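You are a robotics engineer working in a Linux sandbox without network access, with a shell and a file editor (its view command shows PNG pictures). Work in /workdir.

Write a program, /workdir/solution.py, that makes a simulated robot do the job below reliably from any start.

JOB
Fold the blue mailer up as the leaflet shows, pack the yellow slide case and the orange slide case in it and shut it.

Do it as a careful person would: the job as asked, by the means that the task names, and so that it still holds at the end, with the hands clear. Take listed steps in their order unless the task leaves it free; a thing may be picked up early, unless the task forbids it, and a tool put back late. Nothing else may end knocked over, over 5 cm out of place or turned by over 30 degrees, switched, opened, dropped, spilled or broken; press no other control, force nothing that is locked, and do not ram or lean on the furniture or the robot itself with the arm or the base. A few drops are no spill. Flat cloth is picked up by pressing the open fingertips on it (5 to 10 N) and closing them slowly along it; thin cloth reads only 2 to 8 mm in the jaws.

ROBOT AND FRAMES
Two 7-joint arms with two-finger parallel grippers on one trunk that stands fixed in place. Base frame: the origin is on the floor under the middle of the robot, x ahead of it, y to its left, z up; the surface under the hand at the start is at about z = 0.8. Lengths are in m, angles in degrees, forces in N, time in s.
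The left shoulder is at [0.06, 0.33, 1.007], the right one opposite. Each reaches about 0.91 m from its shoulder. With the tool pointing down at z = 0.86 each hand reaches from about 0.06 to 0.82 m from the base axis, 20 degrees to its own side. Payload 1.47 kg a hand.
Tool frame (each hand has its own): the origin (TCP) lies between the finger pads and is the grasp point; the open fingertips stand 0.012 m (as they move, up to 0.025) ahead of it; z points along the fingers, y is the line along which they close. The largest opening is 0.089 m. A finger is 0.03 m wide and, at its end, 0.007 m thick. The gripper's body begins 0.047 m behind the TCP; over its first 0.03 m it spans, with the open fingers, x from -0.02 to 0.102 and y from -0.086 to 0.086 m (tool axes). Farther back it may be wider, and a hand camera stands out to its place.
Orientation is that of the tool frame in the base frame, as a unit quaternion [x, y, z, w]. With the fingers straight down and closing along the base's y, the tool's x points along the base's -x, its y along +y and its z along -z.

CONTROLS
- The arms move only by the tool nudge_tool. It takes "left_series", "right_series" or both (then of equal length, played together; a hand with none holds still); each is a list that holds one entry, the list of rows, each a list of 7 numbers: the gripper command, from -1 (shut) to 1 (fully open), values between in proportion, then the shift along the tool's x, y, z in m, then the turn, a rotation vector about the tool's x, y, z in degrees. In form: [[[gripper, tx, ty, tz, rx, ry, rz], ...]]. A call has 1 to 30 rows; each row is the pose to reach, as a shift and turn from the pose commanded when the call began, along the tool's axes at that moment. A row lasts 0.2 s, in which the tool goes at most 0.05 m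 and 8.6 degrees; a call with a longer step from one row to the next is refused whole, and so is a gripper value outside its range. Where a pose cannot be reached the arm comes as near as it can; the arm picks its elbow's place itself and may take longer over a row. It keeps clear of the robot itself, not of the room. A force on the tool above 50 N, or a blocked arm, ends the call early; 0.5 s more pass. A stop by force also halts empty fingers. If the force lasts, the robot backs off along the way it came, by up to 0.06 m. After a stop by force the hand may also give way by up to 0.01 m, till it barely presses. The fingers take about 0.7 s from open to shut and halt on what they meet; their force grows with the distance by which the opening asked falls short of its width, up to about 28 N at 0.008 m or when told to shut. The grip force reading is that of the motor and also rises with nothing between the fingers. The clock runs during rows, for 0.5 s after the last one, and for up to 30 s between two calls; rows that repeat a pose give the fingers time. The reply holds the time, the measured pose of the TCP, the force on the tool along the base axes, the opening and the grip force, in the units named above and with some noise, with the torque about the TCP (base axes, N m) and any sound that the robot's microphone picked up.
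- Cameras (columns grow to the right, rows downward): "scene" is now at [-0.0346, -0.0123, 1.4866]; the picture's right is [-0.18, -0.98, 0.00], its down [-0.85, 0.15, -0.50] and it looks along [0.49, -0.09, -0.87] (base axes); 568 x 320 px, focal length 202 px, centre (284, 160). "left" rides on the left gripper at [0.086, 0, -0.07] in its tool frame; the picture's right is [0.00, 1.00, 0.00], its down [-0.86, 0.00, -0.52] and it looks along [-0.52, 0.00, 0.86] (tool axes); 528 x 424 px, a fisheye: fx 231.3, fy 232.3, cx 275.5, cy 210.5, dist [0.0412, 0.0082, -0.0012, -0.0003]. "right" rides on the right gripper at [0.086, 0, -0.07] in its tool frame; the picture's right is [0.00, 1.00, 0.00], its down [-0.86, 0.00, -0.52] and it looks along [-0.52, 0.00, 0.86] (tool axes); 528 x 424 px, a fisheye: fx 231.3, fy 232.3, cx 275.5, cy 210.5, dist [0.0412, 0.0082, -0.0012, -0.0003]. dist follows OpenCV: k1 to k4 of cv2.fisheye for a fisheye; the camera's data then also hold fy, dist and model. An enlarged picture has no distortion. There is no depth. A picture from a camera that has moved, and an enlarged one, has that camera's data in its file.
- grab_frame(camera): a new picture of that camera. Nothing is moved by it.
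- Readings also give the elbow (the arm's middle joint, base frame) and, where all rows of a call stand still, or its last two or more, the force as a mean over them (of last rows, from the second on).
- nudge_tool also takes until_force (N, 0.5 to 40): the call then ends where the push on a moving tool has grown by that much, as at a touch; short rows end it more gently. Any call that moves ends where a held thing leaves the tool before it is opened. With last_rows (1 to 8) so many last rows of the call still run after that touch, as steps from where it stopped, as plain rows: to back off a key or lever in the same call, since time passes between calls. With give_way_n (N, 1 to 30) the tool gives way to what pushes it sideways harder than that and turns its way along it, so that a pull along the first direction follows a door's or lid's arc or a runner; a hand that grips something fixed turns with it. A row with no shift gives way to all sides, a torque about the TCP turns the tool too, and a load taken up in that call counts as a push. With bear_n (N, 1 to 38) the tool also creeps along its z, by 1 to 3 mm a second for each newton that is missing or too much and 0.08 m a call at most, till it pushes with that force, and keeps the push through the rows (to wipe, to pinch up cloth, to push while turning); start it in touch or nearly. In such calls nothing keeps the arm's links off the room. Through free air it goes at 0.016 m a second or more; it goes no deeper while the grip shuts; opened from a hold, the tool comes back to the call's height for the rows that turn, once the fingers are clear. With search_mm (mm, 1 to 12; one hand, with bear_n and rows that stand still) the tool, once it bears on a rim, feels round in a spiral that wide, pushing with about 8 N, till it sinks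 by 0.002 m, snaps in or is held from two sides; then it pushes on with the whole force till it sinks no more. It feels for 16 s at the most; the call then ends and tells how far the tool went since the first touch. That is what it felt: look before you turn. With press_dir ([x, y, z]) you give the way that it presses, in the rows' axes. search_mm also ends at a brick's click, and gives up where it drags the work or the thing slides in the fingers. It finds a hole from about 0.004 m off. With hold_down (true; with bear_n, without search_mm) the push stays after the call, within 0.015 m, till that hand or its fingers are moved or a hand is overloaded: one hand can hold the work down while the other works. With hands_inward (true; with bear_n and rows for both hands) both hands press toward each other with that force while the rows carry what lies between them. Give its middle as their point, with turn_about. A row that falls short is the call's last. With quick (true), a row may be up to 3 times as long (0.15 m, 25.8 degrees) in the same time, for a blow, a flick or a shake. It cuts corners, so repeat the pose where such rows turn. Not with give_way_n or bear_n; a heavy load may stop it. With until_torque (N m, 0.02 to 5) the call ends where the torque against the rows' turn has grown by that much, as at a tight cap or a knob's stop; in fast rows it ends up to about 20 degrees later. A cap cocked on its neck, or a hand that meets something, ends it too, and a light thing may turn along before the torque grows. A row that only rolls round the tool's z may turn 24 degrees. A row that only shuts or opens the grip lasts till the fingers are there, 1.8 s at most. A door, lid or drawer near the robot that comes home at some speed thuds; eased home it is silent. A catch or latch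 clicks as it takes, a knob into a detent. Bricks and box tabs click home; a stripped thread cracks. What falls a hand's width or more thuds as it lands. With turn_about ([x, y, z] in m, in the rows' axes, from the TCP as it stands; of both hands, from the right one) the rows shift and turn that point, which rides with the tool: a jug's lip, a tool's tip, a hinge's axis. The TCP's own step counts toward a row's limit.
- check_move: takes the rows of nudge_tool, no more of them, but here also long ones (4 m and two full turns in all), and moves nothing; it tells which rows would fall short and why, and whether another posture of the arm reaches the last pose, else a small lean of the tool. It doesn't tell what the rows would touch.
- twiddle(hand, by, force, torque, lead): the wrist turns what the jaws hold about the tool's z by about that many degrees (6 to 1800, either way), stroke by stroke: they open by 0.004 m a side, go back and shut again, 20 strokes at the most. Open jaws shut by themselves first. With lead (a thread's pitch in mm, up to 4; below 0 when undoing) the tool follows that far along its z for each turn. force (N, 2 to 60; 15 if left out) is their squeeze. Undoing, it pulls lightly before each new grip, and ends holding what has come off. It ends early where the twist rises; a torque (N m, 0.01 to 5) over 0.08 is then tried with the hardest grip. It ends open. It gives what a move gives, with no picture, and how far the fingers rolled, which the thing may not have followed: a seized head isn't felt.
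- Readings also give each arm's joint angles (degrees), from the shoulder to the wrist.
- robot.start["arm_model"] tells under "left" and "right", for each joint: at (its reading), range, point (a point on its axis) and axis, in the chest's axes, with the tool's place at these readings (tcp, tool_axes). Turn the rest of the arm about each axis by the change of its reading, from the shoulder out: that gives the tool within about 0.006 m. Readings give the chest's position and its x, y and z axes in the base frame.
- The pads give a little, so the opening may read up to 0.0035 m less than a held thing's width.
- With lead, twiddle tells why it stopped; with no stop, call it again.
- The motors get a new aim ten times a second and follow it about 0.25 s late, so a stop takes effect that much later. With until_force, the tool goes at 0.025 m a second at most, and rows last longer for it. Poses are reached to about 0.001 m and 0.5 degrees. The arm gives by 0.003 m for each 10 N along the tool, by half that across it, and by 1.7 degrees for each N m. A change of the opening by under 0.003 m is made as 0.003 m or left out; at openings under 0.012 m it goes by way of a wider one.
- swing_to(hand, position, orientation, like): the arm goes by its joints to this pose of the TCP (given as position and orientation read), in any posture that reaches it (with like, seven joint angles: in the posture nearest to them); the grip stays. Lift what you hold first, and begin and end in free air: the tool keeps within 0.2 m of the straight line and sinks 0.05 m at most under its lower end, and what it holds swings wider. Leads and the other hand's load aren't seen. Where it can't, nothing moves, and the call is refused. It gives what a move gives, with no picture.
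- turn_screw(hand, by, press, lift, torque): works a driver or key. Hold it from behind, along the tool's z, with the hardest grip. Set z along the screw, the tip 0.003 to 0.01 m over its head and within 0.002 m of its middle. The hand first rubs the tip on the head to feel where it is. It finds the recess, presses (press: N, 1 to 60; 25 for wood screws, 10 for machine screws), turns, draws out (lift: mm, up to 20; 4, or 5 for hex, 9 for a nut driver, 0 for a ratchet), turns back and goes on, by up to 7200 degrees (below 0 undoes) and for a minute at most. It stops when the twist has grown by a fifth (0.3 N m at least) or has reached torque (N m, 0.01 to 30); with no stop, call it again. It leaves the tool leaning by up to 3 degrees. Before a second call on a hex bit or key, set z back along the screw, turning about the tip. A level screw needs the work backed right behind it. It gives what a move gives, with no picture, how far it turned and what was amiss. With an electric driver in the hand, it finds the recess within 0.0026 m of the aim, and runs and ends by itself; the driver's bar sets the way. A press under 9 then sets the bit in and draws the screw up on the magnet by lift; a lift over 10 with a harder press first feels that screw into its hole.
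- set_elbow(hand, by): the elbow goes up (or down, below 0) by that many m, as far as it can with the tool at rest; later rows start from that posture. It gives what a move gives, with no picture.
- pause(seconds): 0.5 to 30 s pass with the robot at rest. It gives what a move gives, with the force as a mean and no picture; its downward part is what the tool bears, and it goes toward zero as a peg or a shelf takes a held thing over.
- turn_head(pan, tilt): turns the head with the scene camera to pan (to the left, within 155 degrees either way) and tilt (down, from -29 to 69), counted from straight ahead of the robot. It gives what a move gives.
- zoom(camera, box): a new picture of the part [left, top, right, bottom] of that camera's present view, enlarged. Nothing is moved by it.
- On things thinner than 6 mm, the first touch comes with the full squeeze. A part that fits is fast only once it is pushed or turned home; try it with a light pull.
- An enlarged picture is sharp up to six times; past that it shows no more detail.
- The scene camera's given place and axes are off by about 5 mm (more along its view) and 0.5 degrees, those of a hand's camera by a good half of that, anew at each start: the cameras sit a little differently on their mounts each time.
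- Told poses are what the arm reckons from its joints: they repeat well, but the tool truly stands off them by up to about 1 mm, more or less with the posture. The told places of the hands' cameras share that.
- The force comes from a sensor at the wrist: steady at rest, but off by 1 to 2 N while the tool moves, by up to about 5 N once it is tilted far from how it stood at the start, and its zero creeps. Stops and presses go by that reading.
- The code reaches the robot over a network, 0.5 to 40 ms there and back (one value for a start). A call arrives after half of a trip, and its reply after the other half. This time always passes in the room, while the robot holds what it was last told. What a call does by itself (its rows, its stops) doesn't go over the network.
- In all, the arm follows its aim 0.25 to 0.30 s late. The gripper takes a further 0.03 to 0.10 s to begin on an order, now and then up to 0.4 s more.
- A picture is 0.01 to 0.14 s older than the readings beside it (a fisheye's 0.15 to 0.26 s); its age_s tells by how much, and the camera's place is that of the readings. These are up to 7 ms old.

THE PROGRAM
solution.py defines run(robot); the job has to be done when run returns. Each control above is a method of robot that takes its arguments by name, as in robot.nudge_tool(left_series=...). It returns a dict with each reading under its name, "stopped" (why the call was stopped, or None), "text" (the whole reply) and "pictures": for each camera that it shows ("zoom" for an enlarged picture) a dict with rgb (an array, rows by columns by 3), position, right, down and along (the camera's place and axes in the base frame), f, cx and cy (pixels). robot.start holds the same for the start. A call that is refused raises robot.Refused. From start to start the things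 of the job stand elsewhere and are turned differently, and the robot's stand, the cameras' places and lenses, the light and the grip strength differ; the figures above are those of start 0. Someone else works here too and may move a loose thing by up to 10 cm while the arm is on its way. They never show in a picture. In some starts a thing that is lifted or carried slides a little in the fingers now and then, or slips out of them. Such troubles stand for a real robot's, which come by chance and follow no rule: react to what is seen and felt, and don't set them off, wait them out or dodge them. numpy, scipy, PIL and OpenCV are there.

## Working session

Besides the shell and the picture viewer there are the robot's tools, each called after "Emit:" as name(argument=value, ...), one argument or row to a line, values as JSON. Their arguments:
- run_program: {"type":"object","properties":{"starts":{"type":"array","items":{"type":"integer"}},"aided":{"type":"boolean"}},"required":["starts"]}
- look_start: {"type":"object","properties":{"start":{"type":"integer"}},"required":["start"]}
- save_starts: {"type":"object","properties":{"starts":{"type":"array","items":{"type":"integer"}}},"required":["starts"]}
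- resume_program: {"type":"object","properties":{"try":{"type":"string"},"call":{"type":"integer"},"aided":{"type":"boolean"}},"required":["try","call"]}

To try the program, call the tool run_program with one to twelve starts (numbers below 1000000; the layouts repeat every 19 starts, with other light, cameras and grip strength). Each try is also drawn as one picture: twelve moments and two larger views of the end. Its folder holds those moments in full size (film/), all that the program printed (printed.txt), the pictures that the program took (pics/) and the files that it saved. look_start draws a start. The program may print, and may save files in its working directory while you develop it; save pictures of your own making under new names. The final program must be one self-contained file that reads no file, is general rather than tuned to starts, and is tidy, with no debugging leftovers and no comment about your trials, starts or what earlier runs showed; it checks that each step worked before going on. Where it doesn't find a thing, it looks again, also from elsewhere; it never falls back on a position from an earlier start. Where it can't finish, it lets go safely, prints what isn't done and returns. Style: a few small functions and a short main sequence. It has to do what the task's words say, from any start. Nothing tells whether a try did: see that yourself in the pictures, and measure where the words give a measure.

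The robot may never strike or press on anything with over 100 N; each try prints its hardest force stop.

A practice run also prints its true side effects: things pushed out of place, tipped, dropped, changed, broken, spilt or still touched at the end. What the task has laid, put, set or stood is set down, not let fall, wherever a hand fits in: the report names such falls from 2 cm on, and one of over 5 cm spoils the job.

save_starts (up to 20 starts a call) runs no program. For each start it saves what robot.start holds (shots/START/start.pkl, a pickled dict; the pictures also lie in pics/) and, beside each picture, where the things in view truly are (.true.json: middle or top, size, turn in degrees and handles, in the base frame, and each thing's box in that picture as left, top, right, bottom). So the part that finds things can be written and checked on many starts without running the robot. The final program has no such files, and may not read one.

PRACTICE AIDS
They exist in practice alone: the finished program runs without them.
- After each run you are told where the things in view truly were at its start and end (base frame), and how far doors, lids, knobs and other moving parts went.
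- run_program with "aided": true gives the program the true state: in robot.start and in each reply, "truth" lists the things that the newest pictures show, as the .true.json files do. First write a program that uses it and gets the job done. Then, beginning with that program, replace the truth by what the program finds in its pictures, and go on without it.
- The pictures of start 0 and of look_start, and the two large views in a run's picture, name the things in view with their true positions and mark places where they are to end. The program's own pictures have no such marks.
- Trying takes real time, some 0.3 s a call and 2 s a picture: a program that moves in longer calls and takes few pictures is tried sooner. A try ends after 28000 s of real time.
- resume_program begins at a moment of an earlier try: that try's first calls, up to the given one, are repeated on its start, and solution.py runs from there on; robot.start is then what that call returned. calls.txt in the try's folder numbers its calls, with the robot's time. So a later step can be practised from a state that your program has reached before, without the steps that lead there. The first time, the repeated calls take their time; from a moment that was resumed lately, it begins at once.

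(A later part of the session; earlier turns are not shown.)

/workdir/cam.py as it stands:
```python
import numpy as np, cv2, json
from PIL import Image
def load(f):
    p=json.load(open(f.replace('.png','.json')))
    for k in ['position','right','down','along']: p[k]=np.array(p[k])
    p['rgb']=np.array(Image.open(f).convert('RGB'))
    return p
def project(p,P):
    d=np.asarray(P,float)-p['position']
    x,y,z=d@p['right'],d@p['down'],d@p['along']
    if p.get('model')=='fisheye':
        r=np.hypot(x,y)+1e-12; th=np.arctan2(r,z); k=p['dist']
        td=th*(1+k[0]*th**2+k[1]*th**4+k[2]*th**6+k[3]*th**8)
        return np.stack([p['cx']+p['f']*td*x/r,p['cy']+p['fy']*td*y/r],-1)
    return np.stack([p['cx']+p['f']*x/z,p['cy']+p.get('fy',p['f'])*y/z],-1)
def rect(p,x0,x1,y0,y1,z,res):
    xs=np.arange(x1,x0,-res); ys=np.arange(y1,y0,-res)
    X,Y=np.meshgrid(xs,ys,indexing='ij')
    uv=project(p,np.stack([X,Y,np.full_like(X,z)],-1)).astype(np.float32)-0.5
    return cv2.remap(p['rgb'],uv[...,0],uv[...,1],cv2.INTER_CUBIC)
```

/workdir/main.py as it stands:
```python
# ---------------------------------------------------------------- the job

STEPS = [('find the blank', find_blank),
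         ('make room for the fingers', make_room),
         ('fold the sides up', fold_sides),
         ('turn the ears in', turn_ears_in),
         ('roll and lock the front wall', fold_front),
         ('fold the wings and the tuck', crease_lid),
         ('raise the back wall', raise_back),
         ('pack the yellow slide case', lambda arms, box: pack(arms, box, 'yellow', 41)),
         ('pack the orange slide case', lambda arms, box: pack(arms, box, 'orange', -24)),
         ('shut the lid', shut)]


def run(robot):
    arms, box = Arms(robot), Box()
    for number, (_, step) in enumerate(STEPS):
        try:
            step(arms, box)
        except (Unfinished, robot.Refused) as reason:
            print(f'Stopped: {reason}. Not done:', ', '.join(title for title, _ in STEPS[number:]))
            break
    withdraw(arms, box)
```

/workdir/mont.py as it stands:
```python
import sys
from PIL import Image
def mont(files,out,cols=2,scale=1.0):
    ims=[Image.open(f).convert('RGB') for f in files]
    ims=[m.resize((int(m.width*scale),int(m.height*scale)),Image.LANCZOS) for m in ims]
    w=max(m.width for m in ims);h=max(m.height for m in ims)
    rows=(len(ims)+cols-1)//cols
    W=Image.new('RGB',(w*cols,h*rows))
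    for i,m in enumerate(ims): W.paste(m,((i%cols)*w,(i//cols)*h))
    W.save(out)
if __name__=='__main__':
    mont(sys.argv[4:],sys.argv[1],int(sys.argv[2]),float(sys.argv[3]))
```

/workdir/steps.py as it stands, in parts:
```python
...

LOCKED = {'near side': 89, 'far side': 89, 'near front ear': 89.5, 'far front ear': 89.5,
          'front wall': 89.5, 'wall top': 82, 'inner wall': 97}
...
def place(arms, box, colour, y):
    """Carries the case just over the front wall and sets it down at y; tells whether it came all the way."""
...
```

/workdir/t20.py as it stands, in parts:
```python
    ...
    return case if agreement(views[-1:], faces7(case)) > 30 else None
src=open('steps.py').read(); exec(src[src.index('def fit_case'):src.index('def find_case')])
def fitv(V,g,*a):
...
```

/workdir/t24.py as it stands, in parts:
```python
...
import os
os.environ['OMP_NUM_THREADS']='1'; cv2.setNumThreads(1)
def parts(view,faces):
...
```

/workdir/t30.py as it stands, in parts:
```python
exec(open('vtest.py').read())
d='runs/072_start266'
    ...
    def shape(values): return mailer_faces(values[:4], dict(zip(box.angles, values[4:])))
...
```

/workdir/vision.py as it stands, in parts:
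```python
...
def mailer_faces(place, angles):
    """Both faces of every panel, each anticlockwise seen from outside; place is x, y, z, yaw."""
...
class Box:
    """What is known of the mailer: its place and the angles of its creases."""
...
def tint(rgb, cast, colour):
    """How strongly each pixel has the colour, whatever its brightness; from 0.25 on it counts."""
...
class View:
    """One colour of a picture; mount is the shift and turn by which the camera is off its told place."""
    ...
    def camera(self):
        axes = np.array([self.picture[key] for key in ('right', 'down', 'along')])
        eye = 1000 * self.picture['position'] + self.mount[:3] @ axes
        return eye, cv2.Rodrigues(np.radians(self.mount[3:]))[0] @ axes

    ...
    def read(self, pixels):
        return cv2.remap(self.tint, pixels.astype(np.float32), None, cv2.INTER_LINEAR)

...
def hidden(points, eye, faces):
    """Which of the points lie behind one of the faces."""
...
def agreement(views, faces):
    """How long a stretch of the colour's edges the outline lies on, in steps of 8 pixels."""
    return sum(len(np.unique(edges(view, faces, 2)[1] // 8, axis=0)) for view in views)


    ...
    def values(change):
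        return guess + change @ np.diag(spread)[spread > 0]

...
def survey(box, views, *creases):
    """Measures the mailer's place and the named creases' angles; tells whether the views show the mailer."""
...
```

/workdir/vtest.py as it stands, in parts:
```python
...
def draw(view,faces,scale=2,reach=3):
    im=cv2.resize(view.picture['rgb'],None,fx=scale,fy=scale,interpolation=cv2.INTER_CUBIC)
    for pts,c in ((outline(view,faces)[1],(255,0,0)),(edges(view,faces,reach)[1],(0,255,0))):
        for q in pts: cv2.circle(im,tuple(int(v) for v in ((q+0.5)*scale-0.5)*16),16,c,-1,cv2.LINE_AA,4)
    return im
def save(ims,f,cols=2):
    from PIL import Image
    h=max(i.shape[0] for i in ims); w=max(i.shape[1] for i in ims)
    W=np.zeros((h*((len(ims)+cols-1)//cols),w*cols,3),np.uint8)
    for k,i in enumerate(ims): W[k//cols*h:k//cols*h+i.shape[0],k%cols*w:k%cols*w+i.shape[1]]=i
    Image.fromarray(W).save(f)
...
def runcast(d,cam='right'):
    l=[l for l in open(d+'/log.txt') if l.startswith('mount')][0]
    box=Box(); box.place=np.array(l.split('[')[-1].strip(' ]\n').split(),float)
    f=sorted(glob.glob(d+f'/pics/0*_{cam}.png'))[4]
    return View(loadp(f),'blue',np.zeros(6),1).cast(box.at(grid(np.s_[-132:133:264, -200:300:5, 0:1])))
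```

View /workdir/m1.png

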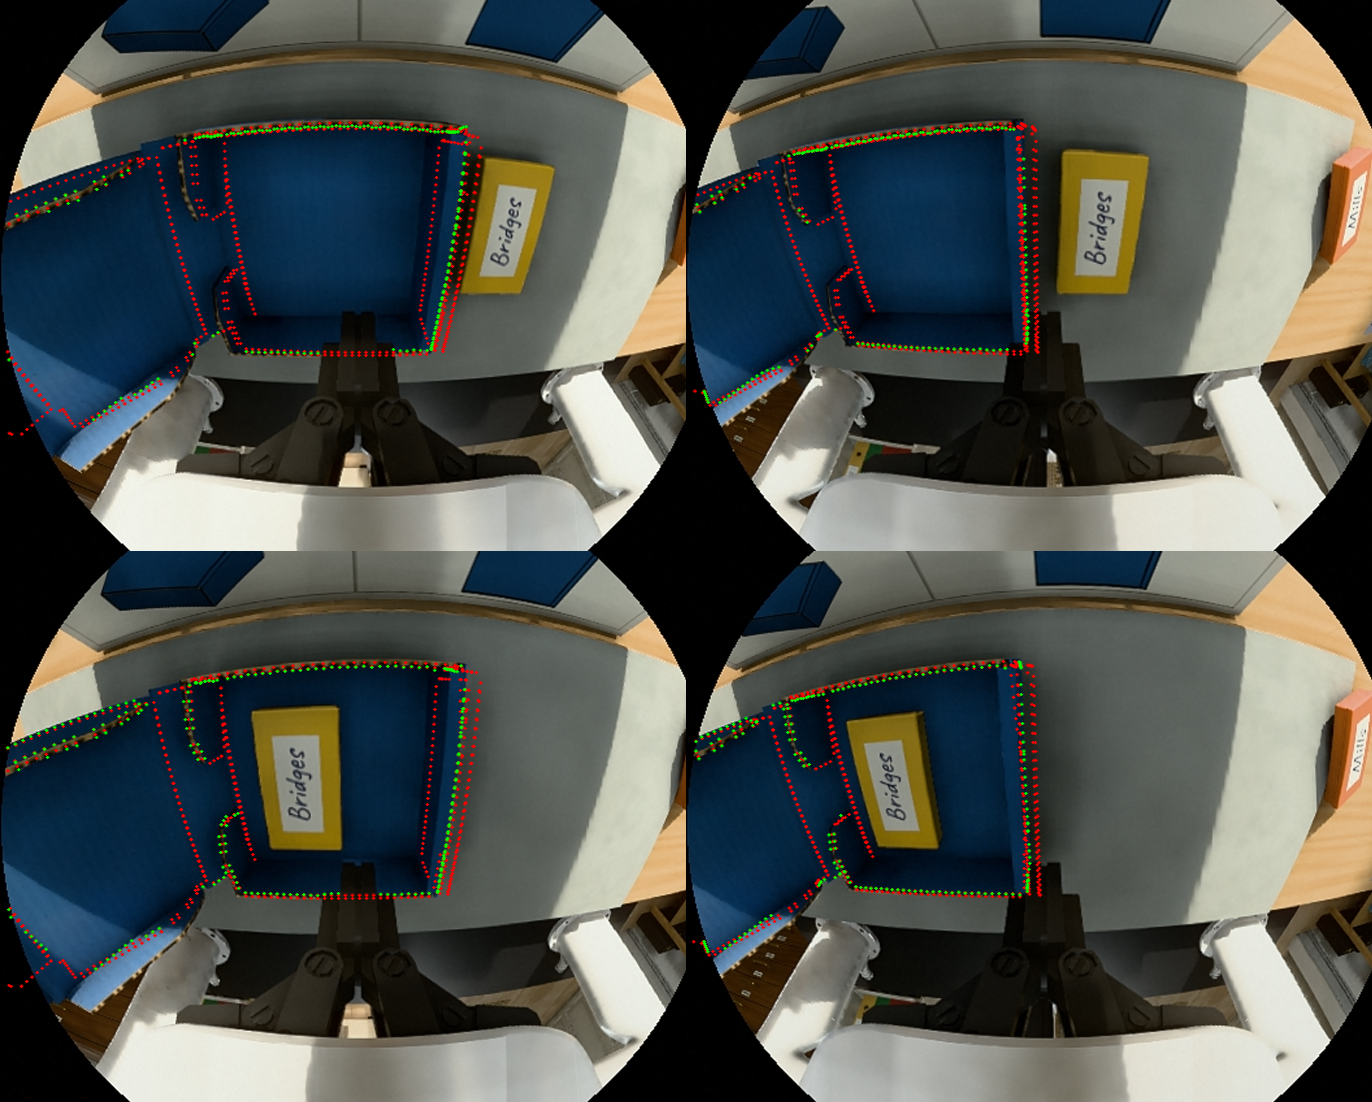

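```bash
cd /workdir; nproc; free -g | head -2; df -h . | tail -1; ls runs | tr '\n' ' '; echo; ls runs/064_start76/*.pkl | wc -l; cat runs/064_start76/log.txt | grep -E '^(==|   sv|   cs|mount)' 
```

```text
2
               total        used        free      shared  buff/cache   available
Mem:               3           0           3           0           0           3
/dev/vda        252G  4.4G   77G   6% /
003_start0 004_start0 005_start0 006_start0 007_start0 008_start0 009_start0 010_start0 011_start0 012_start0 013_start0 014_start0 015_start0 016_start0 017_start0 018_start0 019_start0 020_start0 021_start0 022_start0 023_start0 024_start0 025_start0 026_start0 027_start0 028_start0 029_start0 030_start0 031_start0 032_start18 033_start2 033_start6 033_start8 034_start8 035_start6 036_start6 037_start13 037_start19 037_start27 037_start37 037_start4 037_start9 038_start10 038_start11 038_start12 038_start14 038_start16 038_start3 038_start5 038_start7 039_start20 039_start21 039_start25 039_start28 039_start32 039_start34 039_start36 039_start38 039_start46 039_start56 042_start57 042_start58 042_start59 042_start60 042_start61 042_start63 042_start65 042_start66 042_start70 042_start72 042_start74 042_start75 043_start59 044_start59 045_start59 046_start59 047_start111 047_start112 047_start113 047_start114 047_start115 047_start116 047_start117 047_start118 047_start119 047_start120 047_start121 047_start122 048_start115 048_start119 049_start115 050_start115 051_start115 052_start133 052_start134 052_start135 052_start138 052_start140 052_start142 052_start144 052_start146 052_start147 052_start148 052_start150 052_start153 053_start163 053_start165 053_start166 053_start167 053_start168 053_start169 053_start170 053_start171 053_start172 053_start173 053_start176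 053_start178 054_start171 055_start171 056_start171 057_start163 057_start166 057_start171 057_start172 057_start176 057_start179 058_start190 058_start191 058_start193 058_start194 058_start195 058_start196 058_start198 058_start199 058_start200 058_start202 058_start204 058_start207 059_start190 060_start195 061_start190 062_start190 063_start190 064_start76 064_start77 064_start78 064_start81 064_start83 064_start85 064_start87 064_start89 064_start90 064_start91 064_start93 064_start94 065_start83 066_start89 067_start209 067_start210 067_start211 067_start213 067_start215 067_start216 067_start218 067_start220 067_start222 067_start223 067_start226 067_start227 068_start210 068_start229 068_start231 068_start233 068_start236 068_start238 068_start240 068_start243 068_start244 068_start247 068_start249 068_start256 069_start236 070_start236 071_start256 072_start261 072_start262 072_start264 072_start265 072_start266 072_start267 072_start268 072_start270 072_start272 072_start274 072_start275 072_start279 
31
== find the blank 0.0 [  34  -10    5  112    1   78 -141] [  72  -54  -34  118  -28  109 -139]
mount [ 2.6  -0.24 -2.21 -0.19 -0.1  -0.44] [ 0.35 -3.18 -2.86 -0.04  0.05 -0.36] cast [0.98 1.02 1.  ] [1.04 1.02 0.94] [331.1  18.9 814.5  -0.1]
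== make room for the fingers 22.9 [ 16 -36   1 152   1  64 106] [ 36   0  13 139   0  40 139]
   sv1 t=30 [105, 105] [ 0.8  0.6 -0. ]   6.3s
== fold the sides up 30.2 [ 16 -36   1 152   1  64 106] [ 29  -9   6 130   1  59 124]
   sv2 t=42 [133] [1.4 1.1 0. ]   5.8s
   sv3 t=56 [132] [ 1.4  0.2 -0. ]   5.9s
   sv4 t=98 [111, 110] [ 1.4 -0.3 -0.5] NS=88/87  6.3s
   sv5 t=143 [86, 68] [ 1.1  0.3 -0. ] FS=85/85  6.3s
== turn the ears in 143.1 [ 19  -6  18 126   2  59 124] [ 69  -8 -27 154  74  23 -27]
   sv6 t=182 [129, 119] [ 1.4 -1.4  0.1] NBE=84/84 FBE=85/85  8.1s
   sv7 t=198 [102] [ 0.9  0.7 -0.1]   5.3s
   sv8 t=212 [96] [ 0.5  0.3 -0.2]   5.3s
   sv9 t=250 [135, 108] [ 0.7  0.3 -0.2] NFE=85/85 FFE=83/84  9.1s
== roll and lock the front wall 250.3 [ 49 -13 -15 159  69  28 -28] [ 22  -2  19 122   1  60 131]
   sv10 t=287 [96, 94] [ 0.2  2.4 -0.3] FRW=27/28 IW=15/11  9.6s
   sv11 t=346 [104, 102] [ 1.6  0.2 -0.3] FRW=89/90  7.4s
== fold the wings and the tuck 356.5 [ 48 -13 -15 160  69  27 -28] [ 37  -9   9 141   2  48  45]
   sv12 t=364 [72] [ 1.3  0.7 -0.5]   6.3s
   sv13 t=381 [68] [ 0.8  0.4 -0.5]   6.1s
   sv14 t=419 [66, 77] [ 0.5  0.5 -0.2] FW=103/102  8.1s
   sv15 t=439 [55] [ 0.4  0.8 -0.1]   5.8s
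   sv16 t=456 [54] [ 0.2  0.5 -0.1]   6.1s
   sv17 t=491 [72, 68] [0.5 0.2 0. ] NW=103/102  8.2s
   sv18 t=524 [57, 72] [ 0.7  0.5 -0. ] TUC=48/45  8.4s
== raise the back wall 524.4 [-16 -17  22 136   7  60  90] [ 36  22  23 122  39  12  19]
   sv19 t=538 [100] [ 1.2 -0.3  0. ]   6.0s
   sv20 t=552 [98] [ 1.4 -0.3  0.1]   5.9s
   sv21 t=586 [160, 128] [0.6 0.5 0.2] BW=45/43  6.6s
== pack the yellow slide case 586.3 [ 13 -17 -23 155  45  59 -39] [ 29  -9  14 130   2  59  43]
   sv22 t=598 [159, 117] [0.6 0.8 0.3]   5.3s
   cs23 [ 262.7 -239.3  823.7   -0.1    0.     0. ] [32, 57] err [ 0.7  0.7 -0.3] -0.1 tilt 0
   cs24 [363.7  60.  828.6  -1.    0.    0. ] [38] err [2.7 0.  1.6] 0.0 tilt 0
== pack the orange slide case 633.0 [ 13 -17 -23 155  45  59 -39] [ 30  -1  20 121   0  59  50]
   sv25 t=638 [156, 115] [1.4 3.2 0.5]   5.5s
   cs26 [ 397.9 -304.7  821.4   22.     0.     0. ] [36, 41] err [1.9 0.3 0.4] 0.0 tilt 16
   sv27 t=675 [168, 111] [1.4 4.5 0.5]   5.2s
   cs28 None
   cs29 [363.1  -5.4 830.1  -0.4   0.    0. ] [32, 44] err [2.1 0.6 3.1] -0.4 tilt 0
== shut the lid 694.8 [ 13 -17 -23 155  45  59 -39] [ 32  -6  18 128   2  58  49]
   sv30 t=700 [151, 98] [2.  4.5 0.7] FRW=83/89 IW=91/98  5.1s
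   sv31 t=753 [79, 80] [ 4.6 -0.8  0.5] FRW=81/89 IW=91/98 LID=92/92  5.8s
```

```bash
cd /workdir; for r in runs/064*; do echo $r; sed -n '/== raise the back/,$p' $r/log.txt | grep -E '^(   sv|   BAD|   MOVED)' | cut -c1-130; done | head -120
```

```text
runs/064_start76
   sv19 t=538 [100] [ 1.2 -0.3  0. ]   6.0s
   sv20 t=552 [98] [ 1.4 -0.3  0.1]   5.9s
   sv21 t=586 [160, 128] [0.6 0.5 0.2] BW=45/43  6.6s
   sv22 t=598 [159, 117] [0.6 0.8 0.3]   5.3s
   sv25 t=638 [156, 115] [1.4 3.2 0.5]   5.5s
   sv27 t=675 [168, 111] [1.4 4.5 0.5]   5.2s
   BAD PLACE
   sv30 t=700 [151, 98] [2.  4.5 0.7] FRW=83/89 IW=91/98  5.1s
   BAD PLACE
   sv31 t=753 [79, 80] [ 4.6 -0.8  0.5] FRW=81/89 IW=91/98 LID=92/92  5.8s
runs/064_start77
   sv20 t=579 [98] [-0.2  1.8  0.4]   5.9s
   sv21 t=593 [87] [-0.9  2.3  0.4]   5.7s
   sv22 t=627 [175, 131] [-0.9  1.   0.4] BW=45/41  7.3s
   sv23 t=639 [154, 118] [-1.1  0.6 -0.4]   5.6s
   sv26 t=682 [156, 117] [-1.1  0.  -0.2]   5.4s
   sv29 t=720 [142, 90] [-1.2  0.8 -0.1]   5.4s
   sv30 t=774 [83, 79] [1.8 0.3 0.2] LID=92/94  5.9s
runs/064_start78
   sv17 t=522 [100] [-0.   1.6  0.4]   6.1s
   sv18 t=538 [98] [0.1 1.5 0.4]   5.8s
   sv19 t=573 [187, 146] [-1.   1.   0.2] BW=45/41  7.1s
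   sv20 t=585 [180, 125] [-3.7  1.7 -1.4]   5.7s
   sv23 t=634 [190, 124] [-2.1  2.2 -0.7]   6.0s
   sv26 t=677 [161, 105] [-2.3  2.5 -0.9]   5.5s
   sv27 t=732 [83, 81] [-5.4  0.1 -0.1] LID=96/94 NS=96/89  6.1s
runs/064_start81
   sv19 t=545 [92] [ 0.2 -0.8  0.5]   6.1s
   sv20 t=560 [91] [ 0.4 -0.8  0.5]   5.7s
   sv21 t=594 [167, 128] [-0.6 -0.4  0.4] BW=47/44  6.7s
   sv22 t=606 [161, 114] [0.1 1.  0.4]   5.4s
   sv25 t=651 [157, 116] [-0.4 -0.1  0.1]   5.5s
   sv28 t=692 [127, 112] [-0.4  0.1  0.1] FRW=83/89  5.3s
   sv29 t=746 [80, 81] [ 2.9 -3.4  0.2] FRW=82/89 LID=91/91  6.2s
runs/064_start83
   sv20 t=579 [93] [ 0.1  0.8 -0. ]   6.0s
   sv21 t=593 [86] [ 0.4  0.2 -0. ]   5.4s
   sv22 t=626 [168, 127] [-0.4  0.1  0.1] BW=45/41  7.2s
   sv23 t=639 [169, 119] [-0.4  0.1  0.1]   5.3s
   sv26 t=686 [167, 120] [-0.1  1.  -0.3]   5.5s
   sv29 t=730 [118, 109] [-0.3  0.1 -0.3] FRW=83/89  5.3s
   sv30 t=782 [82, 80] [ 2.4 -2.1 -0.2] FRW=80/89 LID=92/92  6.5s
runs/064_start85
   sv17 t=515 [99] [-1.4  0.5 -0.1]   5.9s
   sv18 t=530 [95] [-1.1  0.5 -0.1]   5.9s
   sv19 t=564 [184, 134] [ 0.1  1.1 -0. ] BW=46/42  7.5s
   sv20 t=577 [188, 122] [-0.3  1.   0. ]   5.3s
   sv23 t=624 [184, 118] [-0.8  0.7  0.6]   5.4s
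   sv26 t=664 [151, 95] [-0.7  1.3  0.7]   5.3s
   sv27 t=717 [79, 81] [ 2.7 -0.2 -0.3] LID=90/92  5.9s
runs/064_start87
   sv19 t=552 [100] [ 0.5 -1.1  0.4]   5.9s
   sv20 t=567 [94] [ 0.6 -1.1  0.4]   6.0s
   sv21 t=601 [174, 134] [-1.8  0.1 -0.5] BW=47/42  7.2s
   sv22 t=614 [171, 119] [-2.2  0.8 -0.5]   5.9s
   sv25 t=656 [175, 121] [-1.6  1.9 -0.3]   6.0s
   sv28 t=699 [127, 114] [-1.6  0.9 -0.3] FRW=82/89  5.7s
   sv29 t=752 [81, 80] [-3.5 -2.6 -0.4] FRW=80/89 LID=97/92  6.8s
runs/064_start89
   sv18 t=537 [91] [0.3 1.  0.6]   5.8s
   sv19 t=552 [89] [0.7 0.9 0.6]   5.4s
   sv20 t=585 [172, 139] [-0.2  1.7  0.3] BW=46/42  7.0s
   sv21 t=597 [173, 121] [-0.4  2.1  0.4]   5.3s
   sv24 t=638 [174, 120] [-0.6  1.9 -0.5]   5.5s
   sv27 t=684 [143, 122] [-0.3  1.8 -0.4]   5.4s
   sv28 t=737 [82, 83] [ 2.1  1.4 -0.6] LID=92/94  6.0s
runs/064_start90
   sv20 t=570 [97] [-1.1 -0.3  0.4]   6.1s
   sv21 t=584 [92] [-0.9 -0.1  0.4]   5.7s
   sv22 t=618 [162, 125] [-1.9 -0.7  0.5] BW=45/44  7.3s
   sv23 t=630 [159, 119] [-1.9 -1.2  0.6]   5.6s
   sv26 t=672 [155, 124] [-4.5  1.5 -0.8]   5.5s
   sv29 t=712 [157, 118] [-5.   1.6 -0.9]   5.8s
   sv32 t=738 [142, 90] [-4.9  1.6 -0.8]   5.3s
   sv33 t=792 [90, 92] [-6.2  1.1 -0.2] LID=90/92  6.4s
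   BAD PLACE
runs/064_start91
   sv19 t=545 [102] [ 0.7  0.5 -0.3]   6.4s
   sv20 t=560 [103] [ 0.7  0.5 -0.3]   6.1s
   sv21 t=594 [150, 119] [-3.6  2.  -1.1] BW=45/44  7.2s
   sv22 t=606 [152, 117] [-1.8  3.5 -1. ]   5.9s
   sv25 t=648 [157, 116] [-2.1  2.7 -1.1]   5.8s
   sv28 t=688 [122, 113] [-2.   1.6 -0.9] FRW=82/89  5.5s
   sv29 t=742 [85, 92] [-3.6 -1.2  0. ] FRW=81/89 LID=96/92  6.6s
runs/064_start93
   sv19 t=542 [110] [ 0.4 -1.3 -0.1]   5.3s
   sv20 t=556 [107] [ 0.5 -2.3 -0.1]   6.2s
   sv21 t=590 [183, 141] [-1.6  1.7 -0.8] BW=46/44  6.8s
   sv22 t=602 [174, 119] [-1.6  1.3 -0.6]   6.4s
   sv25 t=645 [179, 113] [-0.7  2.1  0.1]   5.7s
   sv28 t=688 [131, 117] [-1.6  1.2 -0.2] FRW=83/89  5.5s
   sv29 t=740 [89, 87] [-2.4 -3.4  0.4] FRW=82/89 LID=100/91  6.7s
runs/064_start94
   sv17 t=518 [96] [ 0.6  0.4 -0.2]   5.9s
   sv18 t=532 [97] [ 1.   0.6 -0.2]   6.1s
   sv19 t=567 [157, 131] [ 1.  -0.2 -0.2] BW=45/44  6.8s
   sv20 t=579 [155, 118] [ 0.6 -1.1 -0.2]   5.2s
   sv23 t=622 [159, 115] [0.6 0.4 0.3]   5.0s
   sv26 t=664 [141, 97] [0.9 0.4 0.4]   5.3s
   sv27 t=718 [79, 68] [4.5 0.7 0.5] LID=89/93  6.1s
```

```bash
cd /workdir; cp -r . /tmp/wd_backup_small 2>/dev/null --no-target-directory --parents *.py 2>/dev/null; mkdir -p old/src072; cp core.py vision.py steps.py main.py old/src072/; cat > b1.py <<'E'
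"""b1.py VARIANT PART: packing surveys with the mailer shifted"""
import os; os.environ['OMP_NUM_THREADS']=os.environ['OPENBLAS_NUM_THREADS']='1'
exec(open('vtest.py').read()); cv2.setNumThreads(1)
import re,time
src=open('steps.py').read(); exec(src[src.index('LOCKED ='):src.index('SPRUNG')])
variant,part=sys.argv[1],int(sys.argv[2])
if os.path.exists(f'var_{variant}.py'): exec(open(f'var_{variant}.py').read())
out=[]
for k,d in enumerate(sorted(glob.glob('runs/064*'))):
    if k%2!=part: continue
    L=open(d+'/log.txt').read(); L=L[L.index('== pack the yellow'):]
    ns=re.findall(r'   sv(\d+)',L)[:-1]; cast=runcast(d)
    for j,n in enumerate((ns[0],ns[1],ns[-1])):
        S=pickle.load(open(f'{d}/sv{int(n):02d}.pkl','rb'))
        views=[View(p,'blue',m,cast) for p,m in S['views']]
        row=[]
        for by in [((0,0,0,0),(0,-12,0,0),(0,19,0,0)),((0,-19,0,0),(14,8,0,5),(0,-28,0,0)),((0,0,0,0),(-30,-50,0,-8),(0,10,0,0))][j]:
            box=Box(); box.place=S['before'][0].copy(); box.place[[0,1,3]]=S['place'][[0,1,3]]; box.place+=by; box.angles=dict(S['before'][1])
            if 'F' in variant: box.angles.update(LOCKED); box.fixed=set(LOCKED)
            ok=survey(box,views); e=(box.place-S['place'])[[0,1,3]]
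            row.append(f"{e.round(1)} {agreement(views,mailer_faces(box.place,box.angles))//2}{'' if ok else '!'}"); out.append(e)
        print(d[-2:],n,*row,flush=True)
np.save(f'/tmp/b1_{variant}_{part}.npy',out)
E
cat > b1s.py <<'E'
import numpy as np,sys
for v in sys.argv[1:]:
    e=np.vstack([np.load(f'/tmp/b1_{v}_{p}.npy') for p in (0,1)])
    print(v,len(e),'mean',e.mean(0).round(2),'rms',np.sqrt((e**2).mean(0)).round(2),'max',abs(e).max(0).round(1),'bad',(abs(e)>(6,4,2)).any(1).sum())
E
time (python b1.py 0 0 > /tmp/b1_0_0.txt & python b1.py 0 1 > /tmp/b1_0_1.txt; wait); cat /tmp/b1_0_0.txt; python b1s.py 0
```

```text
76 22 [0.6 0.8 0.3] 139 [ 0.5 -0.7  0.2] 134 [0.6 0.7 0.3] 139
76 25 [1.4 3.1 0.5] 136 [1.5 3.2 0.5] 137 [1.4 3.2 0.5] 137
76 30 [1.5 0.2 0.4] 116 [1.9 4.6 0.7] 124 [1.9 4.2 0.7] 123
78 20 [-3.2  1.7 -1.3] 150 [-2.9 -0.1 -1.2] 149 [-3.2  1.7 -1.3] 152
78 23 [-2.6  2.3 -0.9] 154 [-2.2  2.2 -0.8] 151 [-2.6  2.4 -0.9] 156
78 26 [-2.6  0.8 -1.1] 124 [-2.6  0.8 -1.1] 124 [-2.7  3.2 -0.9] 132
83 23 [-0.4  0.1  0.1] 143 [-0.6 -1.5  0.1] 137 [-0.4  0.1  0.1] 144
83 26 [-0.1  0.9 -0.3] 144 [-0.   1.2 -0.3] 144 [-0.1  1.1 -0.3] 144
83 29 [-0.3 -0.  -0.3] 116 [-0.3 -0.  -0.3] 116 [-5.  10.5 -0.8] 102
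87 22 [-2.2  0.8 -0.5] 146 [-2.5 -0.9 -0.6] 136 [-2.4 -0.8 -0.5] 136
87 25 [-1.7  1.8 -0.3] 146 [-1.5  2.1 -0.2] 146 [-1.6  1.9 -0.3] 145
87 28 [-2.1  1.1 -0.5] 118 [-2.1  1.1 -0.5] 118 [-2.2  8.8  0.2] 104
90 23 [-5.6  1.  -0.7] 132 [-1.9 -1.1  0.6] 138 [-1.9 -1.   0.6] 140
90 26 [-2.7  0.7 -0.2] 145 [-1.7  0.6  0.1] 144 [-2.5  0.5 -0.1] 145
90 32 [-5.  -1.6 -0.8] 120 [-5.3 10.2 -0. ] 118 [-5.2 10.3 -0. ] 118
93 22 [-1.6  1.3 -0.6] 147 [-1.1 -0.6 -0.5] 147 [-1.6  1.3 -0.6] 147
93 25 [-0.7  2.2  0.1] 148 [-1.   2.3 -0. ] 146 [-1.2  2.3 -0.1] 147
93 28 [-1.7  1.5 -0.2] 124 [-1.7  1.5 -0.2] 124 [-1.7  1.5 -0.2] 124
0 108 mean [-1.12  1.7  -0.17] rms [1.87 3.39 0.54] max [ 5.6 12.7  1.3] bad 11
real	4m49.217s
user	8m18.453s
sys	0m53.732s
```

```bash
cd /workdir; cat > var_C.py <<'E'
def outline(view, faces):
    """Points along the visible edges: their blends of the corners, their pixels, and the way into their faces."""
    corners, eye = np.vstack(faces), view.camera()[0]
    unit, blends, facing, first = np.eye(len(corners)), [np.zeros((0, 2, len(corners)))], [], 0
    for face in faces:
        normal, ray = np.cross(face[1] - face[0], face[2] - face[1]), eye - face.mean(0)
        slant = normal @ ray / np.linalg.norm(normal) / np.linalg.norm(ray)
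        if slant > 0:
            facing.append((face, normal))
        if not 0 < slant < 0.08:
            for a, b in zip(first + np.arange(len(face)), first + np.roll(np.arange(len(face)), -1)):
                shares = np.linspace(0, 1, int(np.linalg.norm(corners[b] - corners[a]) / 5) + 1)[1:-1]
                blends.append(unit[a] + (shares[:, None] + (0, 0.01))[..., None] * (unit[b] - unit[a]))
        first += len(face)
    blends = np.concatenate(blends)
    pixels, ahead = view.project(blends @ corners).transpose(1, 0, 2)
    inward = (ahead - pixels)[:, ::-1] * (1, -1)
    inward /= np.linalg.norm(inward, axis=1, keepdims=True) + 1e-9
    points, tangent = blends[:, 0] @ corners, (blends[:, 1] - blends[:, 0]) @ corners
    ray = points - eye; ray /= np.linalg.norm(ray, axis=1, keepdims=True)
    out = np.cross(ray, tangent); out /= np.linalg.norm(out, axis=1, keepdims=True) + 1e-9
    crease = hidden(points + OUT * out + DEEP * ray, eye, facing)
    shown = ~hidden(points, eye, facing) & ~crease & ((pixels > 5) & (pixels + 5 < view.tint.shape[::-1])).all(1)
    return blends[shown, 0], pixels[shown], inward[shown]
OUT,DEEP=3,12
E
cat > t31.py <<'E'
exec(open('vtest.py').read())
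d='runs/064_start83'; cast=runcast(d); ims=[]
for var in (0,1):
    if var: exec(open('var_C.py').read())
    for n in (29,11):
        S=pickle.load(open(f'{d}/sv{n:02d}.pkl','rb')); views=[View(p,'blue',m,cast) for p,m in S['views']]
        ims.append(draw(views[0],mailer_faces(np.r_[S['place'][:2],814.5,S['place'][3]],{**S['before'][1],**S['angles']}),scale=2)[100:660,:800])
save(ims,'m1.png')
E
python t31.py
```

```text
(no output)
```

View /workdir/m1.png

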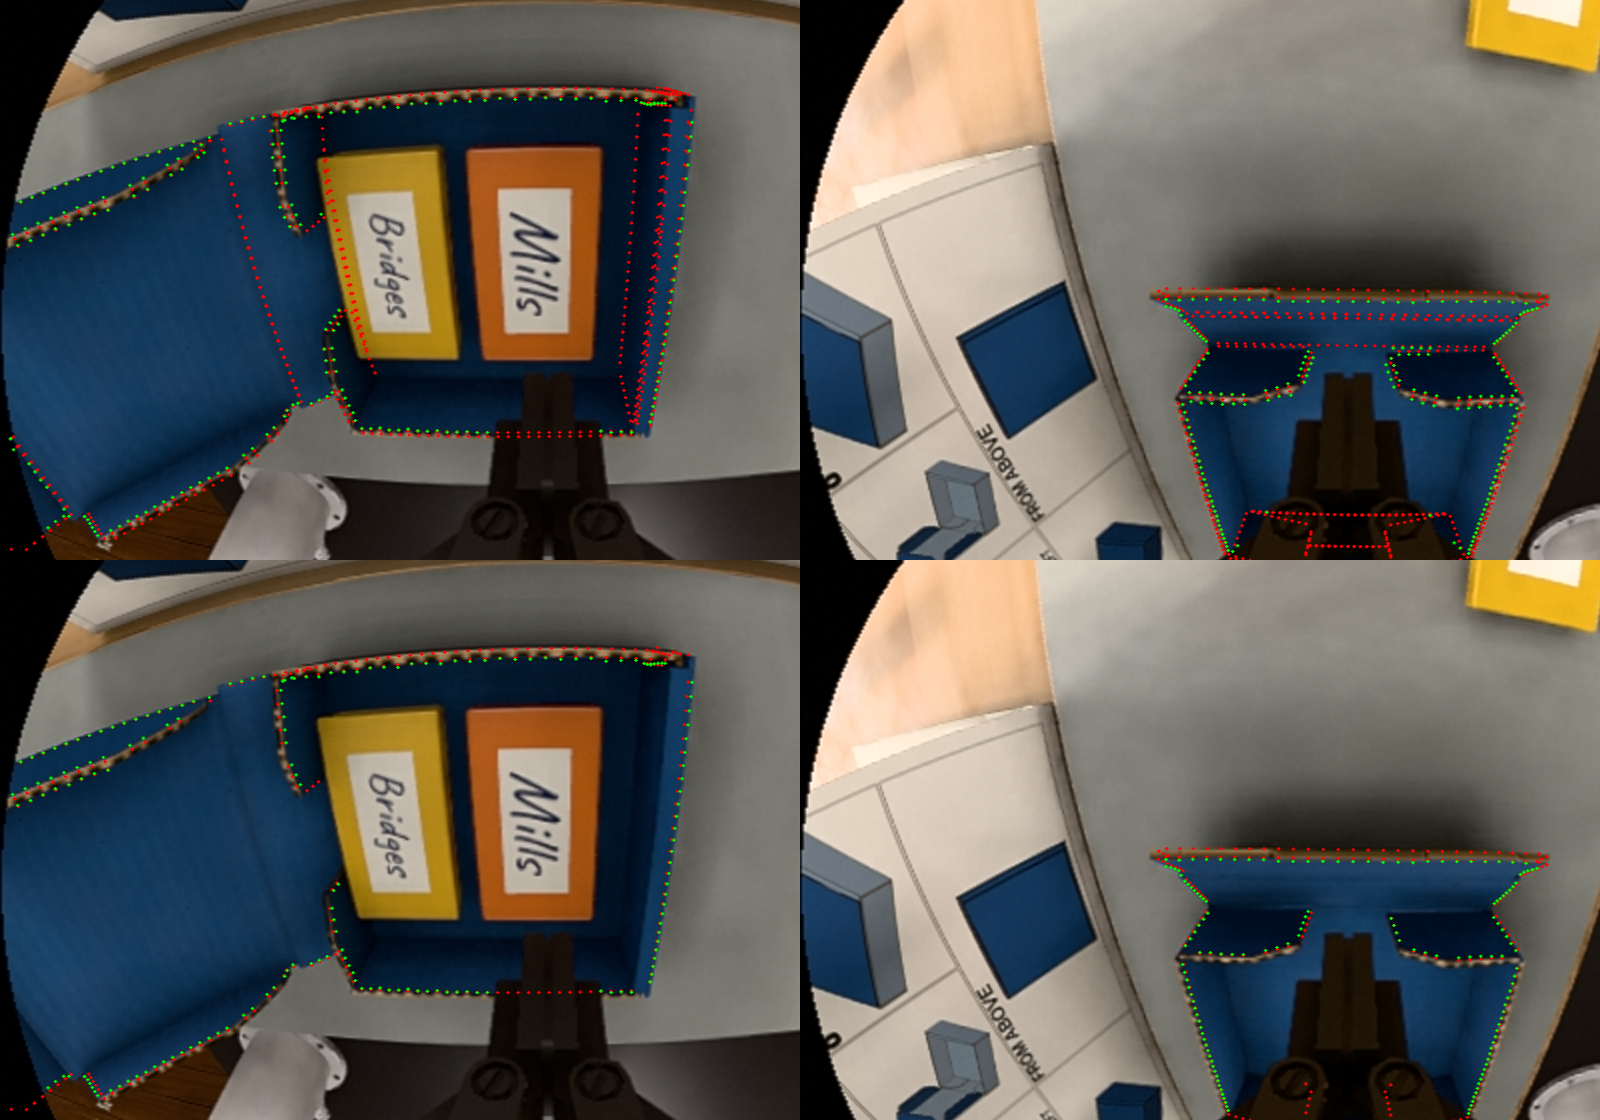

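```bash
cd /workdir; time (python b1.py C 0 > /tmp/b1_C_0.txt & python b1.py C 1 > /tmp/b1_C_1.txt; wait); cat /tmp/b1_C_0.txt; python b1s.py 0 C
cat > b2.py <<'E'
"""b2.py VARIANT PART [glob]: all saved surveys, as they were called"""
import os; os.environ['OMP_NUM_THREADS']=os.environ['OPENBLAS_NUM_THREADS']='1'
exec(open('vtest.py').read()); cv2.setNumThreads(1)
variant,part=sys.argv[1],int(sys.argv[2])
if os.path.exists(f'var_{variant}.py'): exec(open(f'var_{variant}.py').read())
out={}
for k,d in enumerate(sorted(glob.glob('runs/064*'))):
    if k%2!=part: continue
    casts={c:runcast(d,c) for c in ('left','right')}
    ml=[l for l in open(d+'/log.txt') if l.startswith('mount')][0]; ml=np.array(ml.split('[')[1].split(']')[0].split(),float)
    for f in sorted(glob.glob(d+'/sv*.pkl')):
        S=pickle.load(open(f,'rb'))
        if S['place'] is None: continue
        views=[View(p,'blue',m,casts['left' if abs(m-ml).max()<0.02 else 'right']) for p,m in S['views']]
        box=Box(); box.place=S['before'][0].copy(); box.angles=dict(S['before'][1])
        ok=survey(box,views,*S['creases'])
        out[f]=dict(ok=ok,e=(box.place-S['place'])[[0,1,3]],n=agreement(views,mailer_faces(box.place,box.angles))/len(views),a={c:(box.angles[c],S['angles'].get(c,np.nan)) for c in S['creases']},all={c:box.angles[c]-S['angles'][c] for c in S['angles']})
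pickle.dump(out,open(f'/tmp/b2_{variant}_{part}.pkl','wb'))
E
cat > b2s.py <<'E'
import numpy as np,sys,pickle
np.set_printoptions(suppress=True)
for v in sys.argv[1:]:
    R={k:r for p in (0,1) for k,r in pickle.load(open(f'/tmp/b2_{v}_{p}.pkl','rb')).items()}
    e=np.array([r['e'] for r in R.values()]); n=np.sort([r['n'] for r in R.values()])
    print(v,len(e),'notok',sum(not r['ok'] for r in R.values()),'mean',e.mean(0).round(2),'rms',np.sqrt((e**2).mean(0)).round(2),'max',abs(e).max(0).round(1),'bad',(abs(e)>(6,4,2)).any(1).sum(),'n min',n[:8])
    A={}
    for r in R.values():
        for c,(a,t) in r['a'].items(): A.setdefault(c,[]).append(a-t)
    print('  ',' | '.join(f'{c} {np.nanmean(d):.1f}±{np.nanstd(d):.1f}/{np.nanmax(np.abs(d)):.0f}' for c,d in A.items()))
    print('  ',[(k[10:-4],r['e'].round(1).tolist()) for k,r in R.items() if (abs(r['e'])>(6,4,2)).any()])
E
(python b2.py C 0 & python b2.py C 1; wait; python b2.py 0 0 & python b2.py 0 1; wait; python b2s.py 0 C) > /tmp/b2.txt 2>&1 &
```

```text
76 22 [0.3 0.  0.1] 123 [ 0.3 -0.1  0.1] 122 [ 0.4 -0.1  0.1] 122
76 25 [ 1.1 -0.1  0.3] 124 [ 1.1 -0.   0.3] 122 [ 1.  -0.   0.3] 121
76 30 [ 1.2 -0.   0.3] 104 [1.1 1.2 0.2] 107 [ 1.2 -0.1  0.3] 102
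78 20 [-3.3  0.4 -1.4] 126 [-3.5  0.6 -1.4] 106 [-3.5  0.6 -1.4] 106
78 23 [-2.5  0.8 -0.9] 131 [-2.2  1.  -0.8] 132 [-2.5  0.8 -0.9] 130
78 26 [-2.6  1.4 -1. ] 114 [-2.6  1.4 -1. ] 114 [-2.6  1.4 -1. ] 115
83 23 [-0.5 -1.   0.1] 124 [-0.5 -1.2  0.1] 123 [-0.5 -1.   0.1] 127
83 26 [-0.2 -0.5 -0.4] 124 [-0.2 -0.4 -0.4] 124 [-0.2 -0.4 -0.4] 124
83 29 [-0.2 -0.4 -0.3] 107 [-0.2 -0.4 -0.3] 107 [-0.3 -0.4 -0.3] 106
87 22 [-2.3 -0.3 -0.5] 125 [-2.3 -0.3 -0.5] 125 [-2.3 -0.3 -0.5] 125
87 25 [-1.7 -0.6 -0.3] 130 [-1.7 -0.5 -0.3] 130 [-1.7 -0.6 -0.3] 127
87 28 [-2.2 -0.2 -0.4] 108 [-2.2 -0.2 -0.4] 108 [-1.7 -0.6 -0.3] 109
90 23 [-5.8 -0.2 -0.6] 121 [-5.5 -0.6 -0.5] 122 [-1.8 -1.5  0.6] 122
90 26 [-2.5 -0.4 -0.1] 123 [-1.3 -1.3  0.3] 122 [-1.5 -1.   0.3] 123
90 32 [-4.7  0.  -0.5] 114 [-4.5 -0.1 -0.4] 115 [-4.7 -0.  -0.5] 115
93 22 [-1.7 -0.5 -0.7] 125 [-1.6 -0.5 -0.7] 127 [-1.7 -0.5 -0.7] 124
93 25 [-1.2  0.1 -0.2] 122 [-1.1  0.3 -0.1] 124 [-1.2  0.1 -0.2] 126
93 28 [-1.8 -0.5 -0.3] 107 [-1.8 -0.5 -0.3] 107 [-1.6  0.3 -0.2] 110
0 108 mean [-1.12  1.7  -0.17] rms [1.87 3.39 0.54] max [ 5.6 12.7  1.3] bad 11
C 108 mean [-1.09 -0.14 -0.2 ] rms [1.81 0.81 0.54] max [5.8 1.8 1.4] bad 0
real	2m57.856s
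user	5m16.926s
sys	0m21.853s
```

```bash
cd /workdir; for r in 067_start218 072_start262; do python mont.py m_$r.png 8 0.33 $(ls runs/$r/pics/*right.png | tail -30 | head -24); done; python mont.py m1.png 1 1 m_067_start218.png m_072_start262.png;  for r in 068_start236 068_start249; do python mont.py m_$r.png 8 0.33 $(ls runs/$r/pics/*right.png | tail -n +21 | head -24); done; python mont.py m2.png 1 1 m_068_start236.png m_068_start249.png
```

```text
(no output)
```

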